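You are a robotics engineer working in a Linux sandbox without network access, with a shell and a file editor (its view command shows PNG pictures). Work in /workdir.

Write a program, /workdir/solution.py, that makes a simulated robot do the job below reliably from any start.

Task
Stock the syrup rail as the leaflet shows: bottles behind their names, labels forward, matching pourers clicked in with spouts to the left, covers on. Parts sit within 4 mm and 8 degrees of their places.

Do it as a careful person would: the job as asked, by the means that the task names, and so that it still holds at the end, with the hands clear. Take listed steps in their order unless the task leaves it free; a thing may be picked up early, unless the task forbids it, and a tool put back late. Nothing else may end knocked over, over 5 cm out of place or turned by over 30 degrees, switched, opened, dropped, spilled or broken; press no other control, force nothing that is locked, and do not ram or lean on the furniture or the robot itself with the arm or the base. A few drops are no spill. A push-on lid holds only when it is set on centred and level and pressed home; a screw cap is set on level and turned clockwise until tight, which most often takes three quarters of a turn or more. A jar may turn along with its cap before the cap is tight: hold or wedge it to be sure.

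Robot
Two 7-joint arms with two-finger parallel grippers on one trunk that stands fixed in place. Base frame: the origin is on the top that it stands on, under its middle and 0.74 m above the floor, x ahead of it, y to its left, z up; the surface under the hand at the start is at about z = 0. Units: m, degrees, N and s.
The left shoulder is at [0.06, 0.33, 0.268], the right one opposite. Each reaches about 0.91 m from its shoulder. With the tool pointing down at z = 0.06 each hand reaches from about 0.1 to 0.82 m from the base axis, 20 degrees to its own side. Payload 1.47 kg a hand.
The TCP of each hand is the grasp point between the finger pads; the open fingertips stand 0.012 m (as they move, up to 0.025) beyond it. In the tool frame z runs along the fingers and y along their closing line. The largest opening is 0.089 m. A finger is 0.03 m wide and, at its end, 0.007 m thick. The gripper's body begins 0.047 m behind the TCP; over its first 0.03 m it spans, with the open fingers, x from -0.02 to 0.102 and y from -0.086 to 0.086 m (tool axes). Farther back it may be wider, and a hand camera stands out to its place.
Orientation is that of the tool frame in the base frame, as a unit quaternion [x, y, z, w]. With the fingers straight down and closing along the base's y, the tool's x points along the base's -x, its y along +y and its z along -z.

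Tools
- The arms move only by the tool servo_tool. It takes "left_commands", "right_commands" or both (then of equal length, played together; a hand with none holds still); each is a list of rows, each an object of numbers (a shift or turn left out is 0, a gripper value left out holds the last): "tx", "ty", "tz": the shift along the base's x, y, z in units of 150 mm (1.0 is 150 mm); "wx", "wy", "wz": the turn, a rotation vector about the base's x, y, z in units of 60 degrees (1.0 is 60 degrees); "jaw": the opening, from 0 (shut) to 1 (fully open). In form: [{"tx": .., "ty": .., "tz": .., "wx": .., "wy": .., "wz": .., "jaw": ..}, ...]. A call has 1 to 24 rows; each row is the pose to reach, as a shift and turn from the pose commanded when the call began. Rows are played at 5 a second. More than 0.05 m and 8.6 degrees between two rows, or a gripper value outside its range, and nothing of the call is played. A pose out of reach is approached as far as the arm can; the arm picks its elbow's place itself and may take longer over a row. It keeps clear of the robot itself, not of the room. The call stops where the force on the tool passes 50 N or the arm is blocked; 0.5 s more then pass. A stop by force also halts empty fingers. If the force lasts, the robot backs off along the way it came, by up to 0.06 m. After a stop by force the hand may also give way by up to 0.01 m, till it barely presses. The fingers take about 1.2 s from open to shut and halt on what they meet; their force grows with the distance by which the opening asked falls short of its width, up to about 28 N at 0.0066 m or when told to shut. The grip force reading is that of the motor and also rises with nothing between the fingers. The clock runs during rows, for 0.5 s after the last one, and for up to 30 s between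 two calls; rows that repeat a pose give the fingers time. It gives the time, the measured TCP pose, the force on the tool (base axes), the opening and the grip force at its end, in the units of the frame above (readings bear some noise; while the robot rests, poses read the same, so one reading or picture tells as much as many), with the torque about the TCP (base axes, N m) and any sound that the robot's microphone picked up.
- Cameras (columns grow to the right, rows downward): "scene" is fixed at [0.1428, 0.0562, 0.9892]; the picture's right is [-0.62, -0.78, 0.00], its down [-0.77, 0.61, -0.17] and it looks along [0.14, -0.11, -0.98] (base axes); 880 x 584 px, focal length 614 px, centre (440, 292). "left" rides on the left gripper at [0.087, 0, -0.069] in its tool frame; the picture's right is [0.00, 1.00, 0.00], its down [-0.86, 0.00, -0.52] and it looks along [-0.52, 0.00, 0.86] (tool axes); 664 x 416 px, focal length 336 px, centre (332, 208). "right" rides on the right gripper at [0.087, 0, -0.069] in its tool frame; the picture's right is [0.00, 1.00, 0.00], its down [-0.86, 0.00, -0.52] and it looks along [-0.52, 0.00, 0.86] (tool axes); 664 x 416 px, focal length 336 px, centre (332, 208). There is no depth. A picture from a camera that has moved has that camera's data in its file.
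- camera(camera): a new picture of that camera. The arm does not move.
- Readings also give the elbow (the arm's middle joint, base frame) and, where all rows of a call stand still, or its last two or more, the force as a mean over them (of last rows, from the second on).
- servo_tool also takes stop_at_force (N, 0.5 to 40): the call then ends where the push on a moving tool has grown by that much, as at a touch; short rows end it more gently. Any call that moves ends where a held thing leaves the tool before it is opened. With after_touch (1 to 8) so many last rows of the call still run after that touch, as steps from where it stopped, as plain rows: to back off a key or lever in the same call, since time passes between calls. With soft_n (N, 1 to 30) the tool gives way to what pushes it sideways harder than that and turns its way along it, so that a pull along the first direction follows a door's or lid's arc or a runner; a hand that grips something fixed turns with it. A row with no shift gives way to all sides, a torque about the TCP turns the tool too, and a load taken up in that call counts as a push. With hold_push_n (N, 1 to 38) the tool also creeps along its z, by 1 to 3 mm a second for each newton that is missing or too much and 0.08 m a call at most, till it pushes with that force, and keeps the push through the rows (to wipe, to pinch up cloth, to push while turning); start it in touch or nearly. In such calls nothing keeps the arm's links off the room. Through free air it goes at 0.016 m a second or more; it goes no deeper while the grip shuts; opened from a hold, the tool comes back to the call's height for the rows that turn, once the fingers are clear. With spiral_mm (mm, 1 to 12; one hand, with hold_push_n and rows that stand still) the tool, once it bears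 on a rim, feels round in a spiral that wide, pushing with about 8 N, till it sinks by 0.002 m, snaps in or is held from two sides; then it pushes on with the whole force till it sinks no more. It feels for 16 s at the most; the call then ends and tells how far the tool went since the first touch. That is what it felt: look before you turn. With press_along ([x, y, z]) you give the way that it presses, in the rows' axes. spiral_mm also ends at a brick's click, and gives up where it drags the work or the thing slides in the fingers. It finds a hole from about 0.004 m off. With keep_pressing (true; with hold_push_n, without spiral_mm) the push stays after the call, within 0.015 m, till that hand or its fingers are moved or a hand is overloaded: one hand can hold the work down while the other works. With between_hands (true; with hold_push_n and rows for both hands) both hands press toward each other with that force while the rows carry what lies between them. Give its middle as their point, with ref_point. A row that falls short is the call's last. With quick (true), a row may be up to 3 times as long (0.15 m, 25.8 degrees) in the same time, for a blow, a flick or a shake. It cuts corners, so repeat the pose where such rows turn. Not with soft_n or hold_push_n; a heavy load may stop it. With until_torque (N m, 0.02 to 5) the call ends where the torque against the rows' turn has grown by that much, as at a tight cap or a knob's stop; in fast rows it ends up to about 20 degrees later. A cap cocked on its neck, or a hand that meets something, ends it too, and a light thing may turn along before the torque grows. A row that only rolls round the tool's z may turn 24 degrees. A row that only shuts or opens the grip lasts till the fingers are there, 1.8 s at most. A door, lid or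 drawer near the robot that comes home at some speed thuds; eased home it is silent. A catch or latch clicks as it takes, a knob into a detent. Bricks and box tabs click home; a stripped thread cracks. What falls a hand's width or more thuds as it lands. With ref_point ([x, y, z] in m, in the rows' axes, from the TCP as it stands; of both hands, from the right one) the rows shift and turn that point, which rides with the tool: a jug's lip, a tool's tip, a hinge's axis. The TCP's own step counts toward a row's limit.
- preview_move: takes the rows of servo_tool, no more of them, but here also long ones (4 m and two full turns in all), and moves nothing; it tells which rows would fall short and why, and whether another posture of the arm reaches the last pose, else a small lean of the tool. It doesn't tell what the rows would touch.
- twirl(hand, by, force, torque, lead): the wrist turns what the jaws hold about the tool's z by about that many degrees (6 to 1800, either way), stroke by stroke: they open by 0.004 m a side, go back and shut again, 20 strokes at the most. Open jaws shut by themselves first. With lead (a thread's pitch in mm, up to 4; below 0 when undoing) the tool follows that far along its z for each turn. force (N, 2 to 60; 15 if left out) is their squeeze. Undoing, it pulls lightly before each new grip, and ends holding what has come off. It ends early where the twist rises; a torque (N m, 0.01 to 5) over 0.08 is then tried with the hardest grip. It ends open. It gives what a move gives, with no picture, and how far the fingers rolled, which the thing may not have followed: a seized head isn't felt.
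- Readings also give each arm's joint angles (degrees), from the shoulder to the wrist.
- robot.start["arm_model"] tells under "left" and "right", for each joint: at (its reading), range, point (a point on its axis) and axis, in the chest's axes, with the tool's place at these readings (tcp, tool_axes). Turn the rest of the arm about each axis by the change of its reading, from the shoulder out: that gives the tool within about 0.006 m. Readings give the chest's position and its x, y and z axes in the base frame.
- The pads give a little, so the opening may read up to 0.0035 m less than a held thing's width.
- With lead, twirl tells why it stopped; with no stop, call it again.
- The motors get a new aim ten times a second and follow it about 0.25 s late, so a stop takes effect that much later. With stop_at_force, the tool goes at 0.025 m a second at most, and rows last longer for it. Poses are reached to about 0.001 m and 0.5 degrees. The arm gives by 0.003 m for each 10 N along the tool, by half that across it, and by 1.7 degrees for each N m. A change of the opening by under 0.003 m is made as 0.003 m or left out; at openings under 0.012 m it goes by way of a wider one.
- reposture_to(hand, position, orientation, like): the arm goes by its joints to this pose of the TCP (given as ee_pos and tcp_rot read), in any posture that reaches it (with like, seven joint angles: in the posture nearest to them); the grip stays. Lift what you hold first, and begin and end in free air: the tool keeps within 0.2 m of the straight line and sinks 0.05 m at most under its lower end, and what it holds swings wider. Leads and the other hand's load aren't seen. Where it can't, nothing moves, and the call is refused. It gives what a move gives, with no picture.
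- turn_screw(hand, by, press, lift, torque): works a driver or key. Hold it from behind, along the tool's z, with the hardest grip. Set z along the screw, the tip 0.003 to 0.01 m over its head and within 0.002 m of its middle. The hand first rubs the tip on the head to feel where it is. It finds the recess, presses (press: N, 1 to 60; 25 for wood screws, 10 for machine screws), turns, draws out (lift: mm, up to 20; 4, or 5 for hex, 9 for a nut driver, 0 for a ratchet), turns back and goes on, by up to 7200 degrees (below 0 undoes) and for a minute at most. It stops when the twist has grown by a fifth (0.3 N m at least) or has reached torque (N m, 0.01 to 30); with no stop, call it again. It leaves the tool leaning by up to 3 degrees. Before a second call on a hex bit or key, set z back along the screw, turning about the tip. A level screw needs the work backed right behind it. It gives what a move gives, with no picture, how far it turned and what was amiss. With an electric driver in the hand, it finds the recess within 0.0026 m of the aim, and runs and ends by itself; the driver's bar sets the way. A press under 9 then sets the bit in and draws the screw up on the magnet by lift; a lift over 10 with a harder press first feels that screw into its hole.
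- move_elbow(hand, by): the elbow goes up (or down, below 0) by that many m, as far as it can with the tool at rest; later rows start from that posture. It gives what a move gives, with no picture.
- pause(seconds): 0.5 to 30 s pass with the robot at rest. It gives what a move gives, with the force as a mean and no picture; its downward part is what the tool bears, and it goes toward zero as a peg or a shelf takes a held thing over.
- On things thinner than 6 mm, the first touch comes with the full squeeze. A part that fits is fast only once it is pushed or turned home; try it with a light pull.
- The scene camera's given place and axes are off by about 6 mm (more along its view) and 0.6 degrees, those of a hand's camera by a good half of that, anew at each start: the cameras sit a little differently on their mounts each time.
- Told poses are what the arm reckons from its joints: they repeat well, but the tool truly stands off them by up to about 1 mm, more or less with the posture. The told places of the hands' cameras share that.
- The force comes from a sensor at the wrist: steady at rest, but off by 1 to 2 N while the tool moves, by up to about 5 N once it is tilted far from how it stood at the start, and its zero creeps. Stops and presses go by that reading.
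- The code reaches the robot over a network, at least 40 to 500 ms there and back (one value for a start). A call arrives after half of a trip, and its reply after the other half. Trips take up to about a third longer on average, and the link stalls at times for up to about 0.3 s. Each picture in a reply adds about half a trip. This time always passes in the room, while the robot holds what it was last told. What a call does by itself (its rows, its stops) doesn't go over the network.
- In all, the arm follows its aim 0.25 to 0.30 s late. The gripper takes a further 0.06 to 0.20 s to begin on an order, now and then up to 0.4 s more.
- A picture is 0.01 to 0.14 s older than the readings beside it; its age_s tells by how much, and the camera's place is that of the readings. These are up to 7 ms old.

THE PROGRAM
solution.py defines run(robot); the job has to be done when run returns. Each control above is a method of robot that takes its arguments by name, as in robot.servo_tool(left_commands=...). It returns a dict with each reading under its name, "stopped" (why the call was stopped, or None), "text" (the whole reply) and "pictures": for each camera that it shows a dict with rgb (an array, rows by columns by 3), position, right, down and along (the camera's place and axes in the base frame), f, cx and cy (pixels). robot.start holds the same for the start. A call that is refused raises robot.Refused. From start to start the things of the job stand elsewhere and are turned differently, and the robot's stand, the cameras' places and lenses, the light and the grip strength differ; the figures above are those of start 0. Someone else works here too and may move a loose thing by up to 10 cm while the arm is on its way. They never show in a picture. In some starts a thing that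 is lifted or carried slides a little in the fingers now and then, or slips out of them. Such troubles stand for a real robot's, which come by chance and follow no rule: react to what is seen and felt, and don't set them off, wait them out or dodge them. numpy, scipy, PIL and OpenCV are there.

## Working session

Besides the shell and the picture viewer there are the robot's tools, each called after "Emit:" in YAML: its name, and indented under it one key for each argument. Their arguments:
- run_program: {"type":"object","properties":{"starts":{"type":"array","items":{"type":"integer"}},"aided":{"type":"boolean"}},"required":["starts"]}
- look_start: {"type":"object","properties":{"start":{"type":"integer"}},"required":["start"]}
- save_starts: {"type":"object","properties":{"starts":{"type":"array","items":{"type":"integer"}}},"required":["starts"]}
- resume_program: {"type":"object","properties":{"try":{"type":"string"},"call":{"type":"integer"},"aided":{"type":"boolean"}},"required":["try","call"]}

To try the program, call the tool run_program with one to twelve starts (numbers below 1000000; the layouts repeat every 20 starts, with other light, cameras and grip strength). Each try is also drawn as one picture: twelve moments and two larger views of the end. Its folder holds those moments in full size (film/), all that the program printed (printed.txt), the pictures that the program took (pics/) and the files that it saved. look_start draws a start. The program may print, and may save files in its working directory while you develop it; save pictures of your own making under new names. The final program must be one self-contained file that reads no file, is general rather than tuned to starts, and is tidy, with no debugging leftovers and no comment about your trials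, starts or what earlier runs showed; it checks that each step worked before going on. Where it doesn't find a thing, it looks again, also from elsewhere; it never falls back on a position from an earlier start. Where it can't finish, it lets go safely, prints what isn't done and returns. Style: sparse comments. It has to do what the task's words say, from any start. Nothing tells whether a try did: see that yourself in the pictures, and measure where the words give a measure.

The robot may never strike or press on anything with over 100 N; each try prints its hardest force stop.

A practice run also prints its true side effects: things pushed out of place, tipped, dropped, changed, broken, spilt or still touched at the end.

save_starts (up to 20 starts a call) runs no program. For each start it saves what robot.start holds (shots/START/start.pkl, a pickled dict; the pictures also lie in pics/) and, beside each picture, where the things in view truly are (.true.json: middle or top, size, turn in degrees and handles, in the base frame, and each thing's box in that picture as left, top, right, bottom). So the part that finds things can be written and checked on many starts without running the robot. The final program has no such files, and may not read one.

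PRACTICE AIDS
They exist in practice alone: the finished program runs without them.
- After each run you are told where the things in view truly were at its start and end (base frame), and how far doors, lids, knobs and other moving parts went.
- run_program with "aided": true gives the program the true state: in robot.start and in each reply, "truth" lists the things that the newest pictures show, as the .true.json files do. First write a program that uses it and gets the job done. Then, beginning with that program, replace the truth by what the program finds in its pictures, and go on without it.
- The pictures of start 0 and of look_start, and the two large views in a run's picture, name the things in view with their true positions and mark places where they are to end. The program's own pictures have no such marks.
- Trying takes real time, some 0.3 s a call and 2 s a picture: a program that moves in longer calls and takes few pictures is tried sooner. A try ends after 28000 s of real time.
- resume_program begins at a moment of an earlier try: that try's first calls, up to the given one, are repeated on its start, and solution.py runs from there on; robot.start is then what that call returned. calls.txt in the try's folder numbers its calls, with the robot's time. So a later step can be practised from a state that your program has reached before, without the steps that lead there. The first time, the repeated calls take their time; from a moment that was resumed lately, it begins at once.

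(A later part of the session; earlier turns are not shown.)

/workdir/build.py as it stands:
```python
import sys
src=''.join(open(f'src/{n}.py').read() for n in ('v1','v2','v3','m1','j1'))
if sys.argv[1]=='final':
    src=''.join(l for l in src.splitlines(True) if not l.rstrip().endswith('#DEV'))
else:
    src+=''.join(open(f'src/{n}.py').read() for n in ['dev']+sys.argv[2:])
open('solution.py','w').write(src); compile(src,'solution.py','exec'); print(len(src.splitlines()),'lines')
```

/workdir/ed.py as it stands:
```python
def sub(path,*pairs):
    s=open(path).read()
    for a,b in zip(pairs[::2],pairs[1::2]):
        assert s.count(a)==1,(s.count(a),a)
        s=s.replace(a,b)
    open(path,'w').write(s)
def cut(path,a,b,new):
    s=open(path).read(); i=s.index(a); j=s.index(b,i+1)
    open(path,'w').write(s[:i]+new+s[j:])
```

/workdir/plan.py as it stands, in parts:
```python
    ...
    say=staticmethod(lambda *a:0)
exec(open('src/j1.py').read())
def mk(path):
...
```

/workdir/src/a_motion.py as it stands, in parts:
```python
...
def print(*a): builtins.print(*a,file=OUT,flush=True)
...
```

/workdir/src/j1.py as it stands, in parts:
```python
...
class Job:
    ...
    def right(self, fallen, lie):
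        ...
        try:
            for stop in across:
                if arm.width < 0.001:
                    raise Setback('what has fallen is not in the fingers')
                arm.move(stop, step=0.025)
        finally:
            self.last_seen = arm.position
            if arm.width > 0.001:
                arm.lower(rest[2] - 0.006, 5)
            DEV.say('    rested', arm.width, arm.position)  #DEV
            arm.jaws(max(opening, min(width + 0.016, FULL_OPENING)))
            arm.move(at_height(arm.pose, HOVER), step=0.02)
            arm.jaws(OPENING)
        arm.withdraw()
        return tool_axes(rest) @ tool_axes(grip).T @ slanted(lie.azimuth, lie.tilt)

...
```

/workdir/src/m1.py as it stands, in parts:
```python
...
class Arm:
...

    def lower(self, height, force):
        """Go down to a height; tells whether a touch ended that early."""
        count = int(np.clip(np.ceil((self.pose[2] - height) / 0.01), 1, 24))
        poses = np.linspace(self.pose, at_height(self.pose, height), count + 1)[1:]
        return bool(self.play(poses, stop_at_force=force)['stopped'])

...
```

Emit:
resume_program:
  try: "039_start415"
  call: 603
  aided: true

```text
start 415: the program ran to its end; ended at 986 s after 23 calls; force stops 0; side effects: syrup cover2 is still touched; picture: runs/040_start415/film.png
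truly, at the start (base frame, m): small honey bottle middle [0.203, -0.147, 0.08], turned -50.0 degrees; dust cover middle [0.26, -0.365, 0.039], turned -90.0 degrees; small grenadine bottle middle [0.211, -0.23, 0.08], turned -115.0 degrees; dust cover middle [0.272, -0.301, 0.039], turned -90.0 degrees; small mint bottle middle [0.211, 0.02, 0.08], turned -75.0 degrees; dust cover middle [0.33, -0.365, 0.039], turned -90.0 degrees; small violet bottle middle [0.201, -0.063, 0.08], turned -140.0 degrees; dust cover middle [0.342, -0.301, 0.039], turned -90.0 degrees; yellow pourer middle [0.324, 0.13, 0.051], turned -20.0 degrees; red pourer middle [0.266, 0.13, 0.051], turned 110.0 degrees; green pourer middle [0.382, 0.13, 0.051], turned -150.0 degrees; purple pourer middle [0.208, 0.13, 0.051], turned 40.0 degrees; syrup leaflet middle [0.575, -0.105, 0.133], turned -90.0 degrees; syrup rail middle [0.35, -0.105, 0.037], turned -90.0 degrees; black prep board middle [0.305, -0.105, 0.006], turned -90.0 degrees; pourer block middle [0.295, 0.13, 0.023], turned -90.0 degrees
truly, at the end (base frame, m): small honey bottle middle [0.349, -0.001, 0.088], turned -89.0 degrees; dust cover middle [0.35, -0.141, 0.186], turned -74.0 degrees; dust cover middle [0.35, -0.071, 0.186], turned -72.0 degrees; small mint bottle middle [0.35, -0.141, 0.088], turned -92.0 degrees; dust cover middle [0.21, -0.067, 0.028], turned 13.0 degrees; green pourer middle [0.35, -0.141, 0.173], turned -91.0 degrees; purple pourer middle [0.351, -0.21, 0.173], turned -89.0 degrees; black prep board middle [0.305, -0.105, 0.006], turned -90.0 degrees; syrup rail middle [0.35, -0.105, 0.037], turned -90.0 degrees; pourer block middle [0.295, 0.13, 0.023], turned -90.0 degrees; syrup leaflet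 middle [0.575, -0.105, 0.133], turned -90.0 degrees
[0.2101, -0.0636, 0.0611] [-0.2, -0.6, -0.5] [33.5, 9.6, 35.0, 138.7, -9.3, 33.8, -4.0] [0.1191, 0.2549, 0.5498]
0 [0.21, -0.0635, 0.0604] [-0.4, -0.5, -0.6] [0.07, -0.06, -0.01] 0.0316 None
1 [0.2099, -0.0634, 0.0593] [-0.4, -0.4, -0.7] [0.05, -0.05, 0.0] 0.0316 None
2 [0.2099, -0.0634, 0.0583] [-0.1, -0.6, -0.5] [0.07, -0.01, 0.0] 0.0316 None
3 [0.2099, -0.0633, 0.0571] [-0.2, -0.7, -0.4] [0.08, -0.02, -0.01] 0.0316 None
4 [0.2098, -0.0634, 0.0561] [0.0, -0.9, -0.6] [0.12, 0.0, -0.01] 0.0316 None
5 [0.2098, -0.0634, 0.0562] [-0.1, -0.8, -0.5] [0.1, -0.01, -0.02] 0.0316 None
6 [0.2098, -0.0636, 0.0549] [-0.2, -0.6, -0.4] [0.06, -0.02, -0.01] 0.0316 None
7 [0.2101, -0.0635, 0.0533] [-0.2, -0.6, -0.5] [0.06, -0.03, 0.0] 0.0316 None
8 [0.2102, -0.0638, 0.0523] [-0.2, -0.6, -0.8] [0.06, -0.03, -0.01] 0.0316 None
9 [0.21, -0.0638, 0.0514] [-0.1, -0.6, -0.6] [0.08, -0.01, -0.01] 0.0316 None
10 [0.2102, -0.0637, 0.0504] [-0.1, -0.6, -0.5] [0.08, 0.0, -0.02] 0.0316 None
11 [0.2101, -0.0638, 0.0493] [-0.2, -0.8, -0.7] [0.11, -0.03, -0.01] 0.0316 None
12 [0.21, -0.0638, 0.0483] [-0.3, -0.7, -0.6] [0.09, -0.04, -0.01] 0.0316 None
13 [0.2099, -0.0636, 0.0469] [-0.2, -0.6, -0.6] [0.08, -0.03, -0.01] 0.0316 None
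14 [0.21, -0.0639, 0.0468] [-0.2, -0.8, 1.4] [0.14, 0.02, 0.0] 0.0316 None
15 [0.2098, -0.0638, 0.0467] [-1.0, 2.2, 5.9] [0.05, -0.01, -0.02] 0.0316 None
16 [0.21, -0.0643, 0.047] [-1.2, 0.9, 6.1] [0.15, 0.03, -0.05] 0.0316 None
17 [0.2099, -0.0646, 0.0467] [-1.8, 2.4, 14.0] [0.38, 0.1, -0.02] 0.0316 None
18 [0.2098, -0.0647, 0.0467] [-2.0, 3.6, 13.5] [0.3, 0.13, -0.03] 0.0316 None
19 [0.2101, -0.0649, 0.0464] [-2.1, 0.5, 12.7] [0.26, 0.16, -0.01] 0.0316 None
20 [0.2102, -0.0649, 0.0464] [-2.1, 1.8, 16.0] [0.54, 0.19, 0.03] 0.0316 None
21 [0.2102, -0.065, 0.0463] [-3.6, 5.0, 21.5] [0.44, 0.25, 0.02] 0.0316 None
```

```bash
cd /workdir && cat > solution.py <<'E'
def run(robot):
    r = robot.start
    for n in (7, 3, 7, 3, 7, 3, 7, 3):
        d = 0.040 - r['left_ee_pos'][2]
        r = robot.servo_tool(left_commands=[{'tz': d * (i + 1) / n / 0.15} for i in range(n)], stop_at_force=5)
        print(n, r['left_ee_pos'], r['left_force'], r['stopped'], [l for l in r['text'].split('\n') if 'stop' in l or 'force on' in l])
        d = 0.061 - r['left_ee_pos'][2]
        r = robot.servo_tool(left_commands=[{'tz': d / 0.15}])
E
```

```text
(no output)
```

Emit:
resume_program:
  try: "039_start415"
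  call: 603
  aided: true

```text
start 415: the program ran to its end; ended at 987 s after 16 calls; force stops 0; side effects: syrup cover2 is still touched; picture: runs/041_start415/film.png
truly, at the start (base frame, m): small honey bottle middle [0.203, -0.147, 0.08], turned -50.0 degrees; dust cover middle [0.26, -0.365, 0.039], turned -90.0 degrees; small grenadine bottle middle [0.211, -0.23, 0.08], turned -115.0 degrees; dust cover middle [0.272, -0.301, 0.039], turned -90.0 degrees; small mint bottle middle [0.211, 0.02, 0.08], turned -75.0 degrees; dust cover middle [0.33, -0.365, 0.039], turned -90.0 degrees; small violet bottle middle [0.201, -0.063, 0.08], turned -140.0 degrees; dust cover middle [0.342, -0.301, 0.039], turned -90.0 degrees; yellow pourer middle [0.324, 0.13, 0.051], turned -20.0 degrees; red pourer middle [0.266, 0.13, 0.051], turned 110.0 degrees; green pourer middle [0.382, 0.13, 0.051], turned -150.0 degrees; purple pourer middle [0.208, 0.13, 0.051], turned 40.0 degrees; syrup leaflet middle [0.575, -0.105, 0.133], turned -90.0 degrees; syrup rail middle [0.35, -0.105, 0.037], turned -90.0 degrees; black prep board middle [0.305, -0.105, 0.006], turned -90.0 degrees; pourer block middle [0.295, 0.13, 0.023], turned -90.0 degrees
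truly, at the end (base frame, m): small honey bottle middle [0.349, -0.001, 0.088], turned -89.0 degrees; dust cover middle [0.35, -0.141, 0.186], turned -74.0 degrees; small grenadine bottle middle [0.35, -0.071, 0.088], turned -91.0 degrees; dust cover middle [0.35, -0.071, 0.186], turned -72.0 degrees; small mint bottle middle [0.35, -0.141, 0.088], turned -92.0 degrees; dust cover middle [0.21, -0.062, 0.044], turned 12.0 degrees; yellow pourer middle [0.349, -0.001, 0.173], turned -89.0 degrees; green pourer middle [0.35, -0.141, 0.173], turned -91.0 degrees; purple pourer middle [0.351, -0.21, 0.173], turned -89.0 degrees; black prep board middle [0.305, -0.105, 0.006], turned -90.0 degrees; syrup rail middle [0.35, -0.105, 0.037], turned -90.0 degrees; pourer block middle [0.295, 0.13, 0.023], turned -90.0 degrees; syrup leaflet middle [0.575, -0.105, 0.133], turned -90.0 degrees
d by as much as was asked; the commanded pose now lies on the row's line, as far along as the tool got ["stopped in row 3 (left hand): the force on the tool changed by as much as was asked; the commanded pose now lies on the row's line, as far along as the tool got"]
7 [0.2096, -0.0643, 0.0468] [-0.1, -0.6, -0.3] stopped in row 7 (left hand): the force on the tool changed by as much as was asked; the commanded pose now lies on the row's line, as far along as the tool got ["stopped in row 7 (left hand): the force on the tool changed by as much as was asked; the commanded pose now lies on the row's line, as far along as the tool got"]
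3 [0.2091, -0.0641, 0.0465] [-0.3, -0.6, -0.7] stopped in row 3 (left hand): the force on the tool changed by as much as was asked; the commanded pose now lies on the row's line, as far along as the tool got ["stopped in row 3 (left hand): the force on the tool changed by as much as was asked; the commanded pose now lies on the row's line, as far along as the tool got"]
7 [0.2101, -0.0646, 0.0463] [-0.2, -0.6, 0.1] stopped in row 7 (left hand): the force on the tool changed by as much as was asked; the commanded pose now lies on the row's line, as far along as the tool got ["stopped in row 7 (left hand): the force on the tool changed by as much as was asked; the commanded pose now lies on the row's line, as far along as the tool got"]
3 [0.2098, -0.0644, 0.0463] [-0.4, -1.1, 0.5] stopped in row 3 (left hand): the force on the tool changed by as much as was asked; the commanded pose now lies on the row's line, as far along as the tool got ["stopped in row 3 (left hand): the force on the tool changed by as much as was asked; the commanded pose now lies on the row's line, as far along as the tool got"]
7 [0.2098, -0.0639, 0.0462] [-0.4, -0.6, 0.9] stopped in row 7 (left hand): the force on the tool changed by as much as was asked; the commanded pose now lies on the row's line, as far along as the tool got ["stopped in row 7 (left hand): the force on the tool changed by as much as was asked; the commanded pose now lies on the row's line, as far along as the tool got"]
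3 [0.2098, -0.0639, 0.046] [-0.8, 0.4, 1.6] stopped in row 3 (left hand): the force on the tool changed by as much as was asked; the commanded pose now lies on the row's line, as far along as the tool got ["stopped in row 3 (left hand): the force on the tool changed by as much as was asked; the commanded pose now lies on the row's line, as far along as the tool got"]
```

```bash
cd /workdir && python3 - <<'E'
from ed import *
sub('src/m1.py', "def lower(self, height, force):", "def lower(self, height, force, step=0.01):", "(self.pose[2] - height) / 0.01)", "(self.pose[2] - height) / step)")
sub('src/j1.py', "arm.lower(rest[2] - 0.006, 5)", "arm.lower(rest[2] - 0.006, 5, step=0.003)")
E
python3 build.py final && cp solution.py final_v1.py && grep -n "DEV\|truth\|open(\|pickle" solution.py; awk 'length>120' solution.py; grep -n "#" solution.py; tail -20 solution.py
```

```text
1367 lines
21:# Hue, hue tolerance and least saturation of each syrup and its pourer, in the leaflet's order.
25:# rims: (radius, height, angles from and to, either side of the camera); walls: (radius, from, to);
26:# tint: (radius, height) of rings that show the syrup's colour; bulk: (radius, top) for clearance;
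27:# rest, entry, seat: the foot's height when loose, when it first meets its place, and when home;
28:# pinch, width: where it is gripped; least_fit: how well its outline must fit in a search.
237:    # One view leaves the depth vague, so go along the ray to where the thing is under the pads.
416:# A shape that has fallen over. profile: (radius, height) corners of its turned outline; hub: the height on it
417:# where it is gripped; girth: its thickness there; tilts: the angles from upright at which it comes to rest;
418:# slack: a tilt from which it rights itself; skews: the angles from its axis at which the hand can grip it;
419:# crest: how far above the hub the pads take it end-on.
556:# A pose is x, y, z of the middle of the pads, the heading of the camera's side of the hand,
557:# the fingers' lean toward that side, and their sway across it.
558:# The camera, and spheres (x, y, z, radius) round the open hand, in tool axes from the middle of the pads:
565:# Posts (x, y, radius, top) round the robot's own shoulders and camera mast.
784:            # The leaflet leans back behind the rail.
907:                    # The two ends of a lying cover look alike, but those of one that stood upside down are known.
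940:        # Upside down, a cover shows much the same outline, but seems to float.
1225:        # Share the turn between the two ends of the wrist's range, and lean as far as the place needs.
1292:            # A pourer that is fast lifts its bottle.
1351:            # Once clicked in, the pourer turns its bottle along.
            self.retry(self.turn, thing, self.label_error, 3)
        elif shape is POURER:
            self.retry(self.click, thing)
            # Once clicked in, the pourer turns its bottle along.
            self.retry(self.turn, thing, lambda thing: (self.spout_error(thing) + self.bottle_error(thing)) / 2, 2)


def run(robot):
    job = Job(robot)
    steps = [(shape, syrup) for shape in (BOTTLE, POURER, COVER) for syrup in SYRUPS]
    try:
        job.prepare()
        while steps:
            job.stock(*steps[0])
            steps.pop(0)
        job.travel(posed(np.array([0.36, 0.3, 0.33]), -60))
    except (Setback, robot.Refused) as setback:
        with suppress(Setback, robot.Refused):
            job.recover()
        print(f'Stopped because {setback}. Not done:', ', '.join(f'{syrup} {shape.name}' for shape, syrup in steps))
```

Emit:
run_program:
  starts: [1000,1001,1002,1003,1004,1005,1006,1007,1008,1009,1010,1011]

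```text
start 1000: the program ran to its end; ended at 833 s after 557 calls; force stops 0; side effects: none; picture: runs/042_start1000/film.png
truly, at the start (base frame, m): small honey bottle middle [0.253, -0.097, 0.08], turned -50.0 degrees; dust cover middle [0.31, -0.315, 0.039], turned -90.0 degrees; small grenadine bottle middle [0.261, -0.18, 0.08], turned -115.0 degrees; dust cover middle [0.322, -0.251, 0.039], turned -90.0 degrees; small mint bottle middle [0.261, 0.07, 0.08], turned -75.0 degrees; dust cover middle [0.369, -0.332, 0.039], turned -142.0 degrees; small violet bottle middle [0.251, -0.013, 0.08], turned -140.0 degrees; dust cover middle [0.392, -0.251, 0.039], turned -90.0 degrees; yellow pourer middle [0.374, 0.18, 0.051], turned -20.0 degrees; red pourer middle [0.316, 0.18, 0.051], turned 110.0 degrees; green pourer middle [0.432, 0.18, 0.051], turned -150.0 degrees; purple pourer middle [0.258, 0.18, 0.051], turned 40.0 degrees; syrup leaflet middle [0.625, -0.055, 0.133], turned -90.0 degrees; pourer block middle [0.345, 0.18, 0.023], turned -90.0 degrees; syrup rail middle [0.4, -0.055, 0.037], turned -90.0 degrees; black prep board middle [0.355, -0.055, 0.006], turned -90.0 degrees
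truly, at the end (base frame, m): small honey bottle middle [0.401, 0.049, 0.088], turned -92.0 degrees; dust cover middle [0.4, -0.091, 0.186], turned -73.0 degrees; small grenadine bottle middle [0.401, -0.021, 0.088], turned -90.0 degrees; dust cover middle [0.401, -0.021, 0.186], turned -70.0 degrees; small mint bottle middle [0.4, -0.091, 0.088], turned -89.0 degrees; dust cover middle [0.399, -0.161, 0.186], turned -132.0 degrees; small violet bottle middle [0.4, -0.161, 0.088], turned -89.0 degrees; dust cover middle [0.401, 0.049, 0.186], turned -69.0 degrees; yellow pourer middle [0.401, 0.049, 0.173], turned -90.0 degrees; red pourer middle [0.401, -0.021, 0.173], turned -92.0 degrees; green pourer middle [0.4, -0.091, 0.173], turned -90.0 degrees; purple pourer middle [0.4, -0.161, 0.173], turned -88.0 degrees; pourer block middle [0.345, 0.18, 0.023], turned -90.0 degrees

start 1001: the program ran to its end; ended at 1071 s after 804 calls; force stops 0; side effects: none; picture: runs/042_start1001/film.png
truly, at the start (base frame, m): small honey bottle middle [0.253, -0.097, 0.08], turned -50.0 degrees; dust cover middle [0.303, -0.321, 0.039], turned -123.0 degrees; small grenadine bottle middle [0.261, -0.18, 0.08], turned -115.0 degrees; dust cover middle [0.322, -0.251, 0.039], turned -90.0 degrees; small mint bottle middle [0.261, 0.07, 0.08], turned -75.0 degrees; dust cover middle [0.38, -0.315, 0.039], turned -90.0 degrees; small violet bottle middle [0.251, -0.013, 0.08], turned -140.0 degrees; dust cover middle [0.392, -0.251, 0.039], turned -90.0 degrees; yellow pourer middle [0.374, 0.18, 0.051], turned -20.0 degrees; red pourer middle [0.316, 0.18, 0.051], turned 110.0 degrees; green pourer middle [0.432, 0.18, 0.051], turned -150.0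 degrees; purple pourer middle [0.258, 0.18, 0.051], turned 40.0 degrees; pourer block middle [0.345, 0.18, 0.023], turned -90.0 degrees; syrup rail middle [0.4, -0.055, 0.037], turned -90.0 degrees; syrup leaflet middle [0.625, -0.055, 0.133], turned -90.0 degrees; black prep board middle [0.355, -0.055, 0.006], turned -90.0 degrees
truly, at the end (base frame, m): small honey bottle middle [0.399, 0.049, 0.088], turned -90.0 degrees; dust cover middle [0.4, -0.16, 0.186], turned -109.0 degrees; small grenadine bottle middle [0.4, -0.021, 0.088], turned -90.0 degrees; dust cover middle [0.4, -0.021, 0.186], turned -70.0 degrees; small mint bottle middle [0.401, -0.091, 0.088], turned -90.0 degrees; dust cover middle [0.401, -0.091, 0.186], turned -63.0 degrees; small violet bottle middle [0.4, -0.161, 0.088], turned -91.0 degrees; dust cover middle [0.399, 0.049, 0.186], turned -69.0 degrees; yellow pourer middle [0.399, 0.049, 0.173], turned -90.0 degrees; red pourer middle [0.4, -0.021, 0.173], turned -91.0 degrees; green pourer middle [0.401, -0.091, 0.173], turned -89.0 degrees; purple pourer middle [0.4, -0.161, 0.173], turned -90.0 degrees; pourer block middle [0.345, 0.18, 0.023], turned -90.0 degrees

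start 1002: the program ran to its end; ended at 813 s after 568 calls; force stops 0; side effects: none; picture: runs/042_start1002/film.png
truly, at the start (base frame, m): small honey bottle middle [0.217, -0.158, 0.08], turned -123.0 degrees; dust cover middle [0.259, -0.381, 0.039], turned -52.0 degrees; small grenadine bottle middle [0.224, -0.234, 0.08], turned -99.0 degrees; dust cover middle [0.272, -0.301, 0.039], turned -90.0 degrees; small mint bottle middle [0.231, 0.023, 0.08], turned 43.0 degrees; dust cover middle [0.322, -0.382, 0.039], turned -57.0 degrees; small violet bottle middle [0.201, -0.063, 0.08], turned -140.0 degrees; dust cover middle [0.342, -0.301, 0.039], turned -90.0 degrees; yellow pourer middle [0.324, 0.13, 0.051], turned -20.0 degrees; red pourer middle [0.266, 0.13, 0.051], turned 110.0 degrees; green pourer middle [0.382, 0.13, 0.051], turned -150.0 degrees; purple pourer middle [0.208, 0.13, 0.051], turned 40.0 degrees; syrup leaflet middle [0.575, -0.105, 0.133], turned -90.0 degrees; syrup rail middle [0.35, -0.105, 0.037], turned -90.0 degrees; pourer block middle [0.295, 0.13, 0.023], turned -90.0 degrees; black prep board middle [0.305, -0.105, 0.006], turned -90.0 degrees
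truly, at the end (base frame, m): small honey bottle middle [0.35, -0.001, 0.088], turned -91.0 degrees; dust cover middle [0.351, -0.211, 0.186], turned -40.0 degrees; small grenadine bottle middle [0.351, -0.071, 0.088], turned -93.0 degrees; dust cover middle [0.351, -0.071, 0.186], turned -72.0 degrees; small mint bottle middle [0.351, -0.141, 0.088], turned -92.0 degrees; dust cover middle [0.351, -0.141, 0.186], turned -66.0 degrees; small violet bottle middle [0.351, -0.211, 0.088], turned -91.0 degrees; dust cover middle [0.35, -0.001, 0.186], turned -73.0 degrees; yellow pourer middle [0.35, -0.001, 0.173], turned -89.0 degrees; red pourer middle [0.351, -0.071, 0.173], turned -92.0 degrees; green pourer middle [0.351, -0.141, 0.173], turned -90.0 degrees; purple pourer middle [0.351, -0.211, 0.173], turned -92.0 degrees; pourer block middle [0.295, 0.13, 0.023], turned -90.0 degrees

start 1003: the program ran to its end; ended at 899 s after 581 calls; force stops 0; side effects: none; picture: runs/042_start1003/film.png
truly, at the start (base frame, m): small honey bottle middle [0.203, -0.147, 0.08], turned -50.0 degrees; dust cover middle [0.26, -0.365, 0.039], turned -90.0 degrees; small grenadine bottle middle [0.194, -0.232, 0.08], turned -139.0 degrees; dust cover middle [0.272, -0.301, 0.039], turned -90.0 degrees; small mint bottle middle [0.2, 0.04, 0.08], turned 14.0 degrees; dust cover middle [0.33, -0.365, 0.039], turned -90.0 degrees; small violet bottle middle [0.201, -0.063, 0.08], turned -140.0 degrees; dust cover middle [0.327, -0.293, 0.039], turned 36.0 degrees; yellow pourer middle [0.324, 0.13, 0.051], turned -20.0 degrees; red pourer middle [0.266, 0.13, 0.051], turned 110.0 degrees; green pourer middle [0.382, 0.13, 0.051], turned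 -150.0 degrees; purple pourer middle [0.208, 0.13, 0.051], turned 40.0 degrees; syrup leaflet middle [0.575, -0.105, 0.133], turned -90.0 degrees; syrup rail middle [0.35, -0.105, 0.037], turned -90.0 degrees; pourer block middle [0.295, 0.13, 0.023], turned -90.0 degrees; black prep board middle [0.305, -0.105, 0.006], turned -90.0 degrees
truly, at the end (base frame, m): small honey bottle middle [0.349, -0.001, 0.088], turned -91.0 degrees; dust cover middle [0.35, -0.211, 0.186], turned -77.0 degrees; small grenadine bottle middle [0.351, -0.071, 0.088], turned -90.0 degrees; dust cover middle [0.351, -0.071, 0.186], turned -70.0 degrees; small mint bottle middle [0.349, -0.141, 0.088], turned -91.0 degrees; dust cover middle [0.349, -0.141, 0.186], turned -80.0 degrees; small violet bottle middle [0.351, -0.211, 0.088], turned -91.0 degrees; dust cover middle [0.349, -0.001, 0.186], turned 54.0 degrees; yellow pourer middle [0.349, -0.001, 0.173], turned -89.0 degrees; red pourer middle [0.351, -0.071, 0.173], turned -91.0 degrees; green pourer middle [0.349, -0.141, 0.173], turned -89.0 degrees; purple pourer middle [0.351, -0.211, 0.173], turned -88.0 degrees; pourer block middle [0.295, 0.13, 0.023], turned -90.0 degrees

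start 1004: the program ran to its end; ended at 718 s after 576 calls; force stops 0; side effects: none; picture: runs/042_start1004/film.png
truly, at the start (base frame, m): small honey bottle middle [0.253, -0.147, 0.08], turned -50.0 degrees; dust cover middle [0.31, -0.365, 0.039], turned -90.0 degrees; small grenadine bottle middle [0.261, -0.23, 0.08], turned -115.0 degrees; dust cover middle [0.322, -0.301, 0.039], turned -90.0 degrees; small mint bottle middle [0.261, 0.02, 0.08], turned -75.0 degrees; dust cover middle [0.38, -0.365, 0.039], turned -90.0 degrees; small violet bottle middle [0.251, -0.063, 0.08], turned -140.0 degrees; dust cover middle [0.392, -0.301, 0.039], turned -90.0 degrees; yellow pourer middle [0.374, 0.13, 0.051], turned -20.0 degrees; red pourer middle [0.316, 0.13, 0.051], turned 110.0 degrees; green pourer middle [0.432, 0.13, 0.051], turned -150.0 degrees; purple pourer middle [0.258, 0.13, 0.051], turned 40.0 degrees; syrup leaflet middle [0.625, -0.105, 0.133], turned -90.0 degrees; syrup rail middle [0.4, -0.105, 0.037], turned -90.0 degrees; pourer block middle [0.345, 0.13, 0.023], turned -90.0 degrees; black prep board middle [0.355, -0.105, 0.006], turned -90.0 degrees
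truly, at the end (base frame, m): small honey bottle middle [0.4, -0.001, 0.088], turned -91.0 degrees; dust cover middle [0.399, -0.209, 0.186], turned -74.0 degrees; small grenadine bottle middle [0.4, -0.071, 0.088], turned -91.0 degrees; dust cover middle [0.4, -0.071, 0.186], turned -72.0 degrees; small mint bottle middle [0.4, -0.141, 0.088], turned -89.0 degrees; dust cover middle [0.4, -0.142, 0.186], turned -85.0 degrees; small violet bottle middle [0.399, -0.209, 0.088], turned -89.0 degrees; dust cover middle [0.399, -0.001, 0.186], turned -73.0 degrees; yellow pourer middle [0.4, -0.001, 0.173], turned -88.0 degrees; red pourer middle [0.4, -0.071, 0.173], turned -91.0 degrees; green pourer middle [0.4, -0.141, 0.173], turned -90.0 degrees; purple pourer middle [0.399, -0.209, 0.173], turned -89.0 degrees; pourer block middle [0.345, 0.13, 0.023], turned -90.0 degrees

start 1005: the program ran to its end; ended at 811 s after 593 calls; force stops 0; side effects: none; picture: runs/042_start1005/film.png
truly, at the start (base frame, m): small honey bottle middle [0.203, -0.147, 0.08], turned -50.0 degrees; dust cover middle [0.26, -0.365, 0.039], turned -90.0 degrees; small grenadine bottle middle [0.211, -0.23, 0.08], turned -115.0 degrees; dust cover middle [0.285, -0.304, 0.039], turned 164.0 degrees; small mint bottle middle [0.211, 0.02, 0.08], turned -75.0 degrees; dust cover middle [0.33, -0.365, 0.039], turned -90.0 degrees; small violet bottle middle [0.201, -0.063, 0.08], turned -140.0 degrees; dust cover middle [0.356, -0.305, 0.039], turned 120.0 degrees; yellow pourer middle [0.324, 0.13, 0.051], turned -20.0 degrees; red pourer middle [0.266, 0.13, 0.051], turned 110.0 degrees; green pourer middle [0.382, 0.13, 0.051], turned -150.0 degrees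; purple pourer middle [0.208, 0.13, 0.051], turned 40.0 degrees; syrup leaflet middle [0.575, -0.105, 0.133], turned -90.0 degrees; syrup rail middle [0.35, -0.105, 0.037], turned -90.0 degrees; black prep board middle [0.305, -0.105, 0.006], turned -90.0 degrees; pourer block middle [0.295, 0.13, 0.023], turned -90.0 degrees
truly, at the end (base frame, m): small honey bottle middle [0.35, -0.001, 0.088], turned -89.0 degrees; dust cover middle [0.349, -0.209, 0.186], turned -83.0 degrees; small grenadine bottle middle [0.351, -0.069, 0.088], turned -92.0 degrees; dust cover middle [0.351, -0.07, 0.186], turned 180.0 degrees; small mint bottle middle [0.349, -0.14, 0.088], turned -90.0 degrees; dust cover middle [0.349, -0.14, 0.186], turned -80.0 degrees; small violet bottle middle [0.35, -0.209, 0.088], turned -90.0 degrees; dust cover middle [0.349, -0.001, 0.186], turned 135.0 degrees; yellow pourer middle [0.35, -0.001, 0.173], turned -90.0 degrees; red pourer middle [0.351, -0.069, 0.173], turned -89.0 degrees; green pourer middle [0.349, -0.14, 0.173], turned -88.0 degrees; purple pourer middle [0.35, -0.209, 0.173], turned -88.0 degrees; pourer block middle [0.295, 0.13, 0.023], turned -90.0 degrees

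start 1006: the program ran to its end; ended at 774 s after 577 calls; force stops 0; side effects: none; picture: runs/042_start1006/film.png
truly, at the start (base frame, m): small honey bottle middle [0.203, -0.147, 0.08], turned -50.0 degrees; dust cover middle [0.26, -0.365, 0.039], turned -90.0 degrees; small grenadine bottle middle [0.194, -0.232, 0.08], turned -124.0 degrees; dust cover middle [0.272, -0.301, 0.039], turned -90.0 degrees; small mint bottle middle [0.211, 0.02, 0.08], turned -75.0 degrees; dust cover middle [0.33, -0.365, 0.039], turned -90.0 degrees; small violet bottle middle [0.201, -0.063, 0.08], turned -140.0 degrees; dust cover middle [0.342, -0.301, 0.039], turned -90.0 degrees; yellow pourer middle [0.324, 0.13, 0.051], turned -20.0 degrees; red pourer middle [0.266, 0.13, 0.051], turned 110.0 degrees; green pourer middle [0.382, 0.13, 0.051], turned -150.0 degrees; purple pourer middle [0.208, 0.13, 0.051], turned 40.0 degrees; pourer block middle [0.295, 0.13, 0.023], turned -90.0 degrees; syrup rail middle [0.35, -0.105, 0.037], turned -90.0 degrees; black prep board middle [0.305, -0.105, 0.006], turned -90.0 degrees; syrup leaflet middle [0.575, -0.105, 0.133], turned -90.0 degrees
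truly, at the end (base frame, m): small honey bottle middle [0.35, -0.001, 0.088], turned -91.0 degrees; dust cover middle [0.35, -0.21, 0.186], turned -77.0 degrees; small grenadine bottle middle [0.35, -0.071, 0.088], turned -91.0 degrees; dust cover middle [0.349, -0.141, 0.186], turned -77.0 degrees; small mint bottle middle [0.349, -0.141, 0.088], turned -90.0 degrees; dust cover middle [0.349, -0.071, 0.186], turned -76.0 degrees; small violet bottle middle [0.351, -0.21, 0.088], turned -90.0 degrees; dust cover middle [0.349, -0.001, 0.186], turned -73.0 degrees; yellow pourer middle [0.35, -0.001, 0.173], turned -90.0 degrees; red pourer middle [0.35, -0.071, 0.173], turned -90.0 degrees; green pourer middle [0.349, -0.141, 0.173], turned -87.0 degrees; purple pourer middle [0.351, -0.21, 0.173], turned -89.0 degrees; pourer block middle [0.295, 0.13, 0.023], turned -90.0 degrees

start 1007: the program ran to its end; ended at 764 s after 581 calls; force stops 0; side effects: none; picture: runs/042_start1007/film.png
truly, at the start (base frame, m): small honey bottle middle [0.203, -0.147, 0.08], turned -50.0 degrees; dust cover middle [0.269, -0.376, 0.039], turned -31.0 degrees; small grenadine bottle middle [0.211, -0.23, 0.08], turned -115.0 degrees; dust cover middle [0.272, -0.301, 0.039], turned -90.0 degrees; small mint bottle middle [0.211, 0.02, 0.08], turned -75.0 degrees; dust cover middle [0.33, -0.365, 0.039], turned -90.0 degrees; small violet bottle middle [0.201, -0.063, 0.08], turned -140.0 degrees; dust cover middle [0.342, -0.301, 0.039], turned -90.0 degrees; yellow pourer middle [0.324, 0.13, 0.051], turned -20.0 degrees; red pourer middle [0.266, 0.13, 0.051], turned 110.0 degrees; green pourer middle [0.382, 0.13, 0.051], turned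 -150.0 degrees; purple pourer middle [0.208, 0.13, 0.051], turned 40.0 degrees; syrup leaflet middle [0.575, -0.105, 0.133], turned -90.0 degrees; syrup rail middle [0.35, -0.105, 0.037], turned -90.0 degrees; pourer block middle [0.295, 0.13, 0.023], turned -90.0 degrees; black prep board middle [0.305, -0.105, 0.006], turned -90.0 degrees
truly, at the end (base frame, m): small honey bottle middle [0.351, -0.001, 0.088], turned -89.0 degrees; dust cover middle [0.351, -0.211, 0.186], turned -19.0 degrees; small grenadine bottle middle [0.349, -0.071, 0.088], turned -92.0 degrees; dust cover middle [0.351, -0.142, 0.186], turned -76.0 degrees; small mint bottle middle [0.351, -0.141, 0.088], turned -90.0 degrees; dust cover middle [0.35, -0.071, 0.186], turned -61.0 degrees; small violet bottle middle [0.35, -0.211, 0.088], turned -92.0 degrees; dust cover middle [0.351, -0.001, 0.186], turned -74.0 degrees; yellow pourer middle [0.351, -0.001, 0.173], turned -89.0 degrees; red pourer middle [0.349, -0.071, 0.173], turned -89.0 degrees; green pourer middle [0.351, -0.141, 0.173], turned -91.0 degrees; purple pourer middle [0.35, -0.211, 0.173], turned -87.0 degrees; pourer block middle [0.295, 0.13, 0.023], turned -90.0 degrees

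start 1008: the program ran to its end; ended at 1146 s after 786 calls; force stops 0; side effects: none; picture: runs/042_start1008/film.png
truly, at the start (base frame, m): small honey bottle middle [0.203, -0.147, 0.08], turned -50.0 degrees; dust cover middle [0.26, -0.365, 0.039], turned -90.0 degrees; small grenadine bottle middle [0.192, -0.235, 0.08], turned 142.0 degrees; dust cover middle [0.272, -0.301, 0.039], turned -90.0 degrees; small mint bottle middle [0.211, 0.02, 0.08], turned -75.0 degrees; dust cover middle [0.33, -0.365, 0.039], turned -90.0 degrees; small violet bottle middle [0.201, -0.063, 0.08], turned -140.0 degrees; dust cover middle [0.356, -0.305, 0.039], turned 163.0 degrees; yellow pourer middle [0.324, 0.13, 0.051], turned -20.0 degrees; red pourer middle [0.266, 0.13, 0.051], turned 110.0 degrees; green pourer middle [0.382, 0.13, 0.051], turned -150.0 degrees; purple pourer middle [0.208, 0.13, 0.051], turned 40.0 degrees; syrup leaflet middle [0.575, -0.105, 0.133], turned -90.0 degrees; syrup rail middle [0.35, -0.105, 0.037], turned -90.0 degrees; black prep board middle [0.305, -0.105, 0.006], turned -90.0 degrees; pourer block middle [0.295, 0.13, 0.023], turned -90.0 degrees
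truly, at the end (base frame, m): small honey bottle middle [0.351, 0.0, 0.088], turned -89.0 degrees; dust cover middle [0.351, -0.21, 0.186], turned -78.0 degrees; small grenadine bottle middle [0.351, -0.07, 0.088], turned -88.0 degrees; dust cover middle [0.351, -0.142, 0.186], turned -74.0 degrees; small mint bottle middle [0.35, -0.141, 0.088], turned -90.0 degrees; dust cover middle [0.351, -0.07, 0.186], turned -76.0 degrees; small violet bottle middle [0.351, -0.211, 0.088], turned -90.0 degrees; dust cover middle [0.351, 0.0, 0.186], turned -176.0 degrees; yellow pourer middle [0.351, 0.0, 0.173], turned -88.0 degrees; red pourer middle [0.351, -0.07, 0.173], turned -89.0 degrees; green pourer middle [0.35, -0.141, 0.173], turned -90.0 degrees; purple pourer middle [0.351, -0.211, 0.173], turned -90.0 degrees; pourer block middle [0.295, 0.13, 0.023], turned -90.0 degrees

start 1009: the program ran to its end; ended at 747 s after 563 calls; force stops 0; side effects: none; picture: runs/042_start1009/film.png
truly, at the start (base frame, m): small honey bottle middle [0.203, -0.147, 0.08], turned -50.0 degrees; dust cover middle [0.26, -0.365, 0.039], turned -90.0 degrees; small grenadine bottle middle [0.222, -0.233, 0.08], turned -177.0 degrees; dust cover middle [0.272, -0.301, 0.039], turned -90.0 degrees; small mint bottle middle [0.211, 0.02, 0.08], turned -75.0 degrees; dust cover middle [0.33, -0.365, 0.039], turned -90.0 degrees; small violet bottle middle [0.201, -0.063, 0.08], turned -140.0 degrees; dust cover middle [0.342, -0.301, 0.039], turned -90.0 degrees; yellow pourer middle [0.324, 0.13, 0.051], turned -20.0 degrees; red pourer middle [0.266, 0.13, 0.051], turned 110.0 degrees; green pourer middle [0.382, 0.13, 0.051], turned -150.0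 degrees; purple pourer middle [0.208, 0.13, 0.051], turned 40.0 degrees; pourer block middle [0.295, 0.13, 0.023], turned -90.0 degrees; syrup rail middle [0.35, -0.105, 0.037], turned -90.0 degrees; black prep board middle [0.305, -0.105, 0.006], turned -90.0 degrees; syrup leaflet middle [0.575, -0.105, 0.133], turned -90.0 degrees
truly, at the end (base frame, m): small honey bottle middle [0.351, -0.001, 0.088], turned -92.0 degrees; dust cover middle [0.35, -0.21, 0.186], turned -77.0 degrees; small grenadine bottle middle [0.351, -0.071, 0.088], turned -92.0 degrees; dust cover middle [0.349, -0.14, 0.186], turned -77.0 degrees; small mint bottle middle [0.349, -0.14, 0.088], turned -91.0 degrees; dust cover middle [0.351, -0.071, 0.186], turned -76.0 degrees; small violet bottle middle [0.351, -0.21, 0.088], turned -91.0 degrees; dust cover middle [0.351, -0.001, 0.186], turned -73.0 degrees; yellow pourer middle [0.351, -0.001, 0.173], turned -89.0 degrees; red pourer middle [0.351, -0.071, 0.173], turned -92.0 degrees; green pourer middle [0.349, -0.14, 0.173], turned -92.0 degrees; purple pourer middle [0.351, -0.21, 0.173], turned -89.0 degrees; pourer block middle [0.295, 0.13, 0.023], turned -90.0 degrees

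start 1010: the program ran to its end; ended at 828 s after 561 calls; force stops 0; side effects: none; picture: runs/042_start1010/film.png
truly, at the start (base frame, m): small honey bottle middle [0.203, -0.147, 0.08], turned -50.0 degrees; dust cover middle [0.274, -0.373, 0.039], turned 139.0 degrees; small grenadine bottle middle [0.211, -0.23, 0.08], turned -115.0 degrees; dust cover middle [0.289, -0.301, 0.039], turned 165.0 degrees; small mint bottle middle [0.211, 0.02, 0.08], turned -75.0 degrees; dust cover middle [0.33, -0.365, 0.039], turned -90.0 degrees; small violet bottle middle [0.201, -0.063, 0.08], turned -140.0 degrees; dust cover middle [0.342, -0.301, 0.039], turned -90.0 degrees; yellow pourer middle [0.324, 0.13, 0.051], turned -20.0 degrees; red pourer middle [0.266, 0.13, 0.051], turned 110.0 degrees; green pourer middle [0.382, 0.13, 0.051], turned -150.0 degrees; purple pourer middle [0.208, 0.13, 0.051], turned 40.0 degrees; syrup leaflet middle [0.575, -0.105, 0.133], turned -90.0 degrees; syrup rail middle [0.35, -0.105, 0.037], turned -90.0 degrees; pourer block middle [0.295, 0.13, 0.023], turned -90.0 degrees; black prep board middle [0.305, -0.105, 0.006], turned -90.0 degrees
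truly, at the end (base frame, m): small honey bottle middle [0.351, -0.001, 0.088], turned -91.0 degrees; dust cover middle [0.351, -0.21, 0.186], turned 151.0 degrees; small grenadine bottle middle [0.349, -0.07, 0.088], turned -91.0 degrees; dust cover middle [0.349, -0.07, 0.186], turned 174.0 degrees; small mint bottle middle [0.35, -0.141, 0.088], turned -91.0 degrees; dust cover middle [0.349, -0.14, 0.186], turned -68.0 degrees; small violet bottle middle [0.35, -0.21, 0.088], turned -90.0 degrees; dust cover middle [0.35, -0.001, 0.186], turned -73.0 degrees; yellow pourer middle [0.351, -0.001, 0.173], turned -89.0 degrees; red pourer middle [0.349, -0.07, 0.173], turned -90.0 degrees; green pourer middle [0.35, -0.141, 0.173], turned -92.0 degrees; purple pourer middle [0.35, -0.21, 0.173], turned -88.0 degrees; pourer block middle [0.295, 0.13, 0.023], turned -90.0 degrees

start 1011: the program ran to its end; ended at 757 s after 552 calls; force stops 0; side effects: none; picture: runs/042_start1011/film.png
truly, at the start (base frame, m): small honey bottle middle [0.203, -0.147, 0.08], turned -50.0 degrees; dust cover middle [0.271, -0.375, 0.039], turned -179.0 degrees; small grenadine bottle middle [0.211, -0.23, 0.08], turned -115.0 degrees; dust cover middle [0.255, -0.315, 0.039], turned -25.0 degrees; small mint bottle middle [0.211, 0.02, 0.08], turned -75.0 degrees; dust cover middle [0.33, -0.365, 0.039], turned -90.0 degrees; small violet bottle middle [0.201, -0.063, 0.08], turned -140.0 degrees; dust cover middle [0.342, -0.301, 0.039], turned -90.0 degrees; yellow pourer middle [0.324, 0.13, 0.051], turned -20.0 degrees; red pourer middle [0.266, 0.13, 0.051], turned 110.0 degrees; green pourer middle [0.382, 0.13, 0.051], turned -150.0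 degrees; purple pourer middle [0.208, 0.13, 0.051], turned 40.0 degrees; syrup leaflet middle [0.575, -0.105, 0.133], turned -90.0 degrees; syrup rail middle [0.35, -0.105, 0.037], turned -90.0 degrees; pourer block middle [0.295, 0.13, 0.023], turned -90.0 degrees; black prep board middle [0.305, -0.105, 0.006], turned -90.0 degrees
truly, at the end (base frame, m): small honey bottle middle [0.35, -0.001, 0.088], turned -89.0 degrees; dust cover middle [0.349, -0.211, 0.186], turned -167.0 degrees; small grenadine bottle middle [0.35, -0.07, 0.088], turned -91.0 degrees; dust cover middle [0.349, 0.0, 0.186], turned -1.0 degrees; small mint bottle middle [0.35, -0.141, 0.088], turned -91.0 degrees; dust cover middle [0.349, -0.141, 0.186], turned -60.0 degrees; small violet bottle middle [0.349, -0.211, 0.088], turned -91.0 degrees; dust cover middle [0.35, -0.07, 0.186], turned -79.0 degrees; yellow pourer middle [0.35, -0.001, 0.173], turned -88.0 degrees; red pourer middle [0.35, -0.07, 0.173], turned -90.0 degrees; green pourer middle [0.35, -0.141, 0.173], turned -91.0 degrees; purple pourer middle [0.349, -0.211, 0.173], turned -91.0 degrees; pourer block middle [0.295, 0.13, 0.023], turned -90.0 degrees
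```

```bash
cd /workdir && cmp solution.py final_v1.py && wc -c runs/042_start*/printed.txt | tail -13; for d in runs/042_start*; do echo -n "$d calls $(wc -l < $d/calls.txt) pics $(ls $d/pics/*.png | wc -l) reposture $(grep -c reposture $d/calls.txt) at: $(grep reposture $d/calls.txt | awk '{print $1}' | tr '\n' ' ') pause $(grep -c pause $d/calls.txt)"; echo; done; ls runs/042_start1001; cat runs/042_start1001/pics/$(ls runs/042_start1001/pics | grep json | sed -n 50p)
```

```text
0 runs/042_start1000/printed.txt
0 runs/042_start1001/printed.txt
0 runs/042_start1002/printed.txt
0 runs/042_start1003/printed.txt
0 runs/042_start1004/printed.txt
0 runs/042_start1005/printed.txt
0 runs/042_start1006/printed.txt
0 runs/042_start1007/printed.txt
0 runs/042_start1008/printed.txt
0 runs/042_start1009/printed.txt
0 runs/042_start1010/printed.txt
0 runs/042_start1011/printed.txt
0 total
runs/042_start1000 calls 557 pics 108 reposture 1 at: 6  pause 0
runs/042_start1001 calls 804 pics 150 reposture 2 at: 6 515  pause 0
runs/042_start1002 calls 568 pics 111 reposture 1 at: 6  pause 0
runs/042_start1003 calls 581 pics 112 reposture 1 at: 6  pause 0
runs/042_start1004 calls 576 pics 113 reposture 1 at: 6  pause 0
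runs/042_start1005 calls 593 pics 116 reposture 2 at: 6 557  pause 0
runs/042_start1006 calls 577 pics 111 reposture 1 at: 6  pause 0
runs/042_start1007 calls 581 pics 112 reposture 1 at: 6  pause 0
runs/042_start1008 calls 786 pics 146 reposture 3 at: 6 344 370  pause 0
runs/042_start1009 calls 563 pics 108 reposture 1 at: 6  pause 0
runs/042_start1010 calls 561 pics 110 reposture 1 at: 6  pause 0
runs/042_start1011 calls 552 pics 106 reposture 1 at: 6  pause 0
calls.txt
film
film.png
pics
printed.txt
solution.py
{"position": [0.3376, 0.0983, 0.2063], "right": [-0.9666, -0.2563, 0.0008], "down": [-0.2186, 0.8261, 0.5194], "along": [-0.1338, 0.5019, -0.8546], "f": 336.1, "cx": 332.0, "cy": 208.0, "age_s": 0.023}
```

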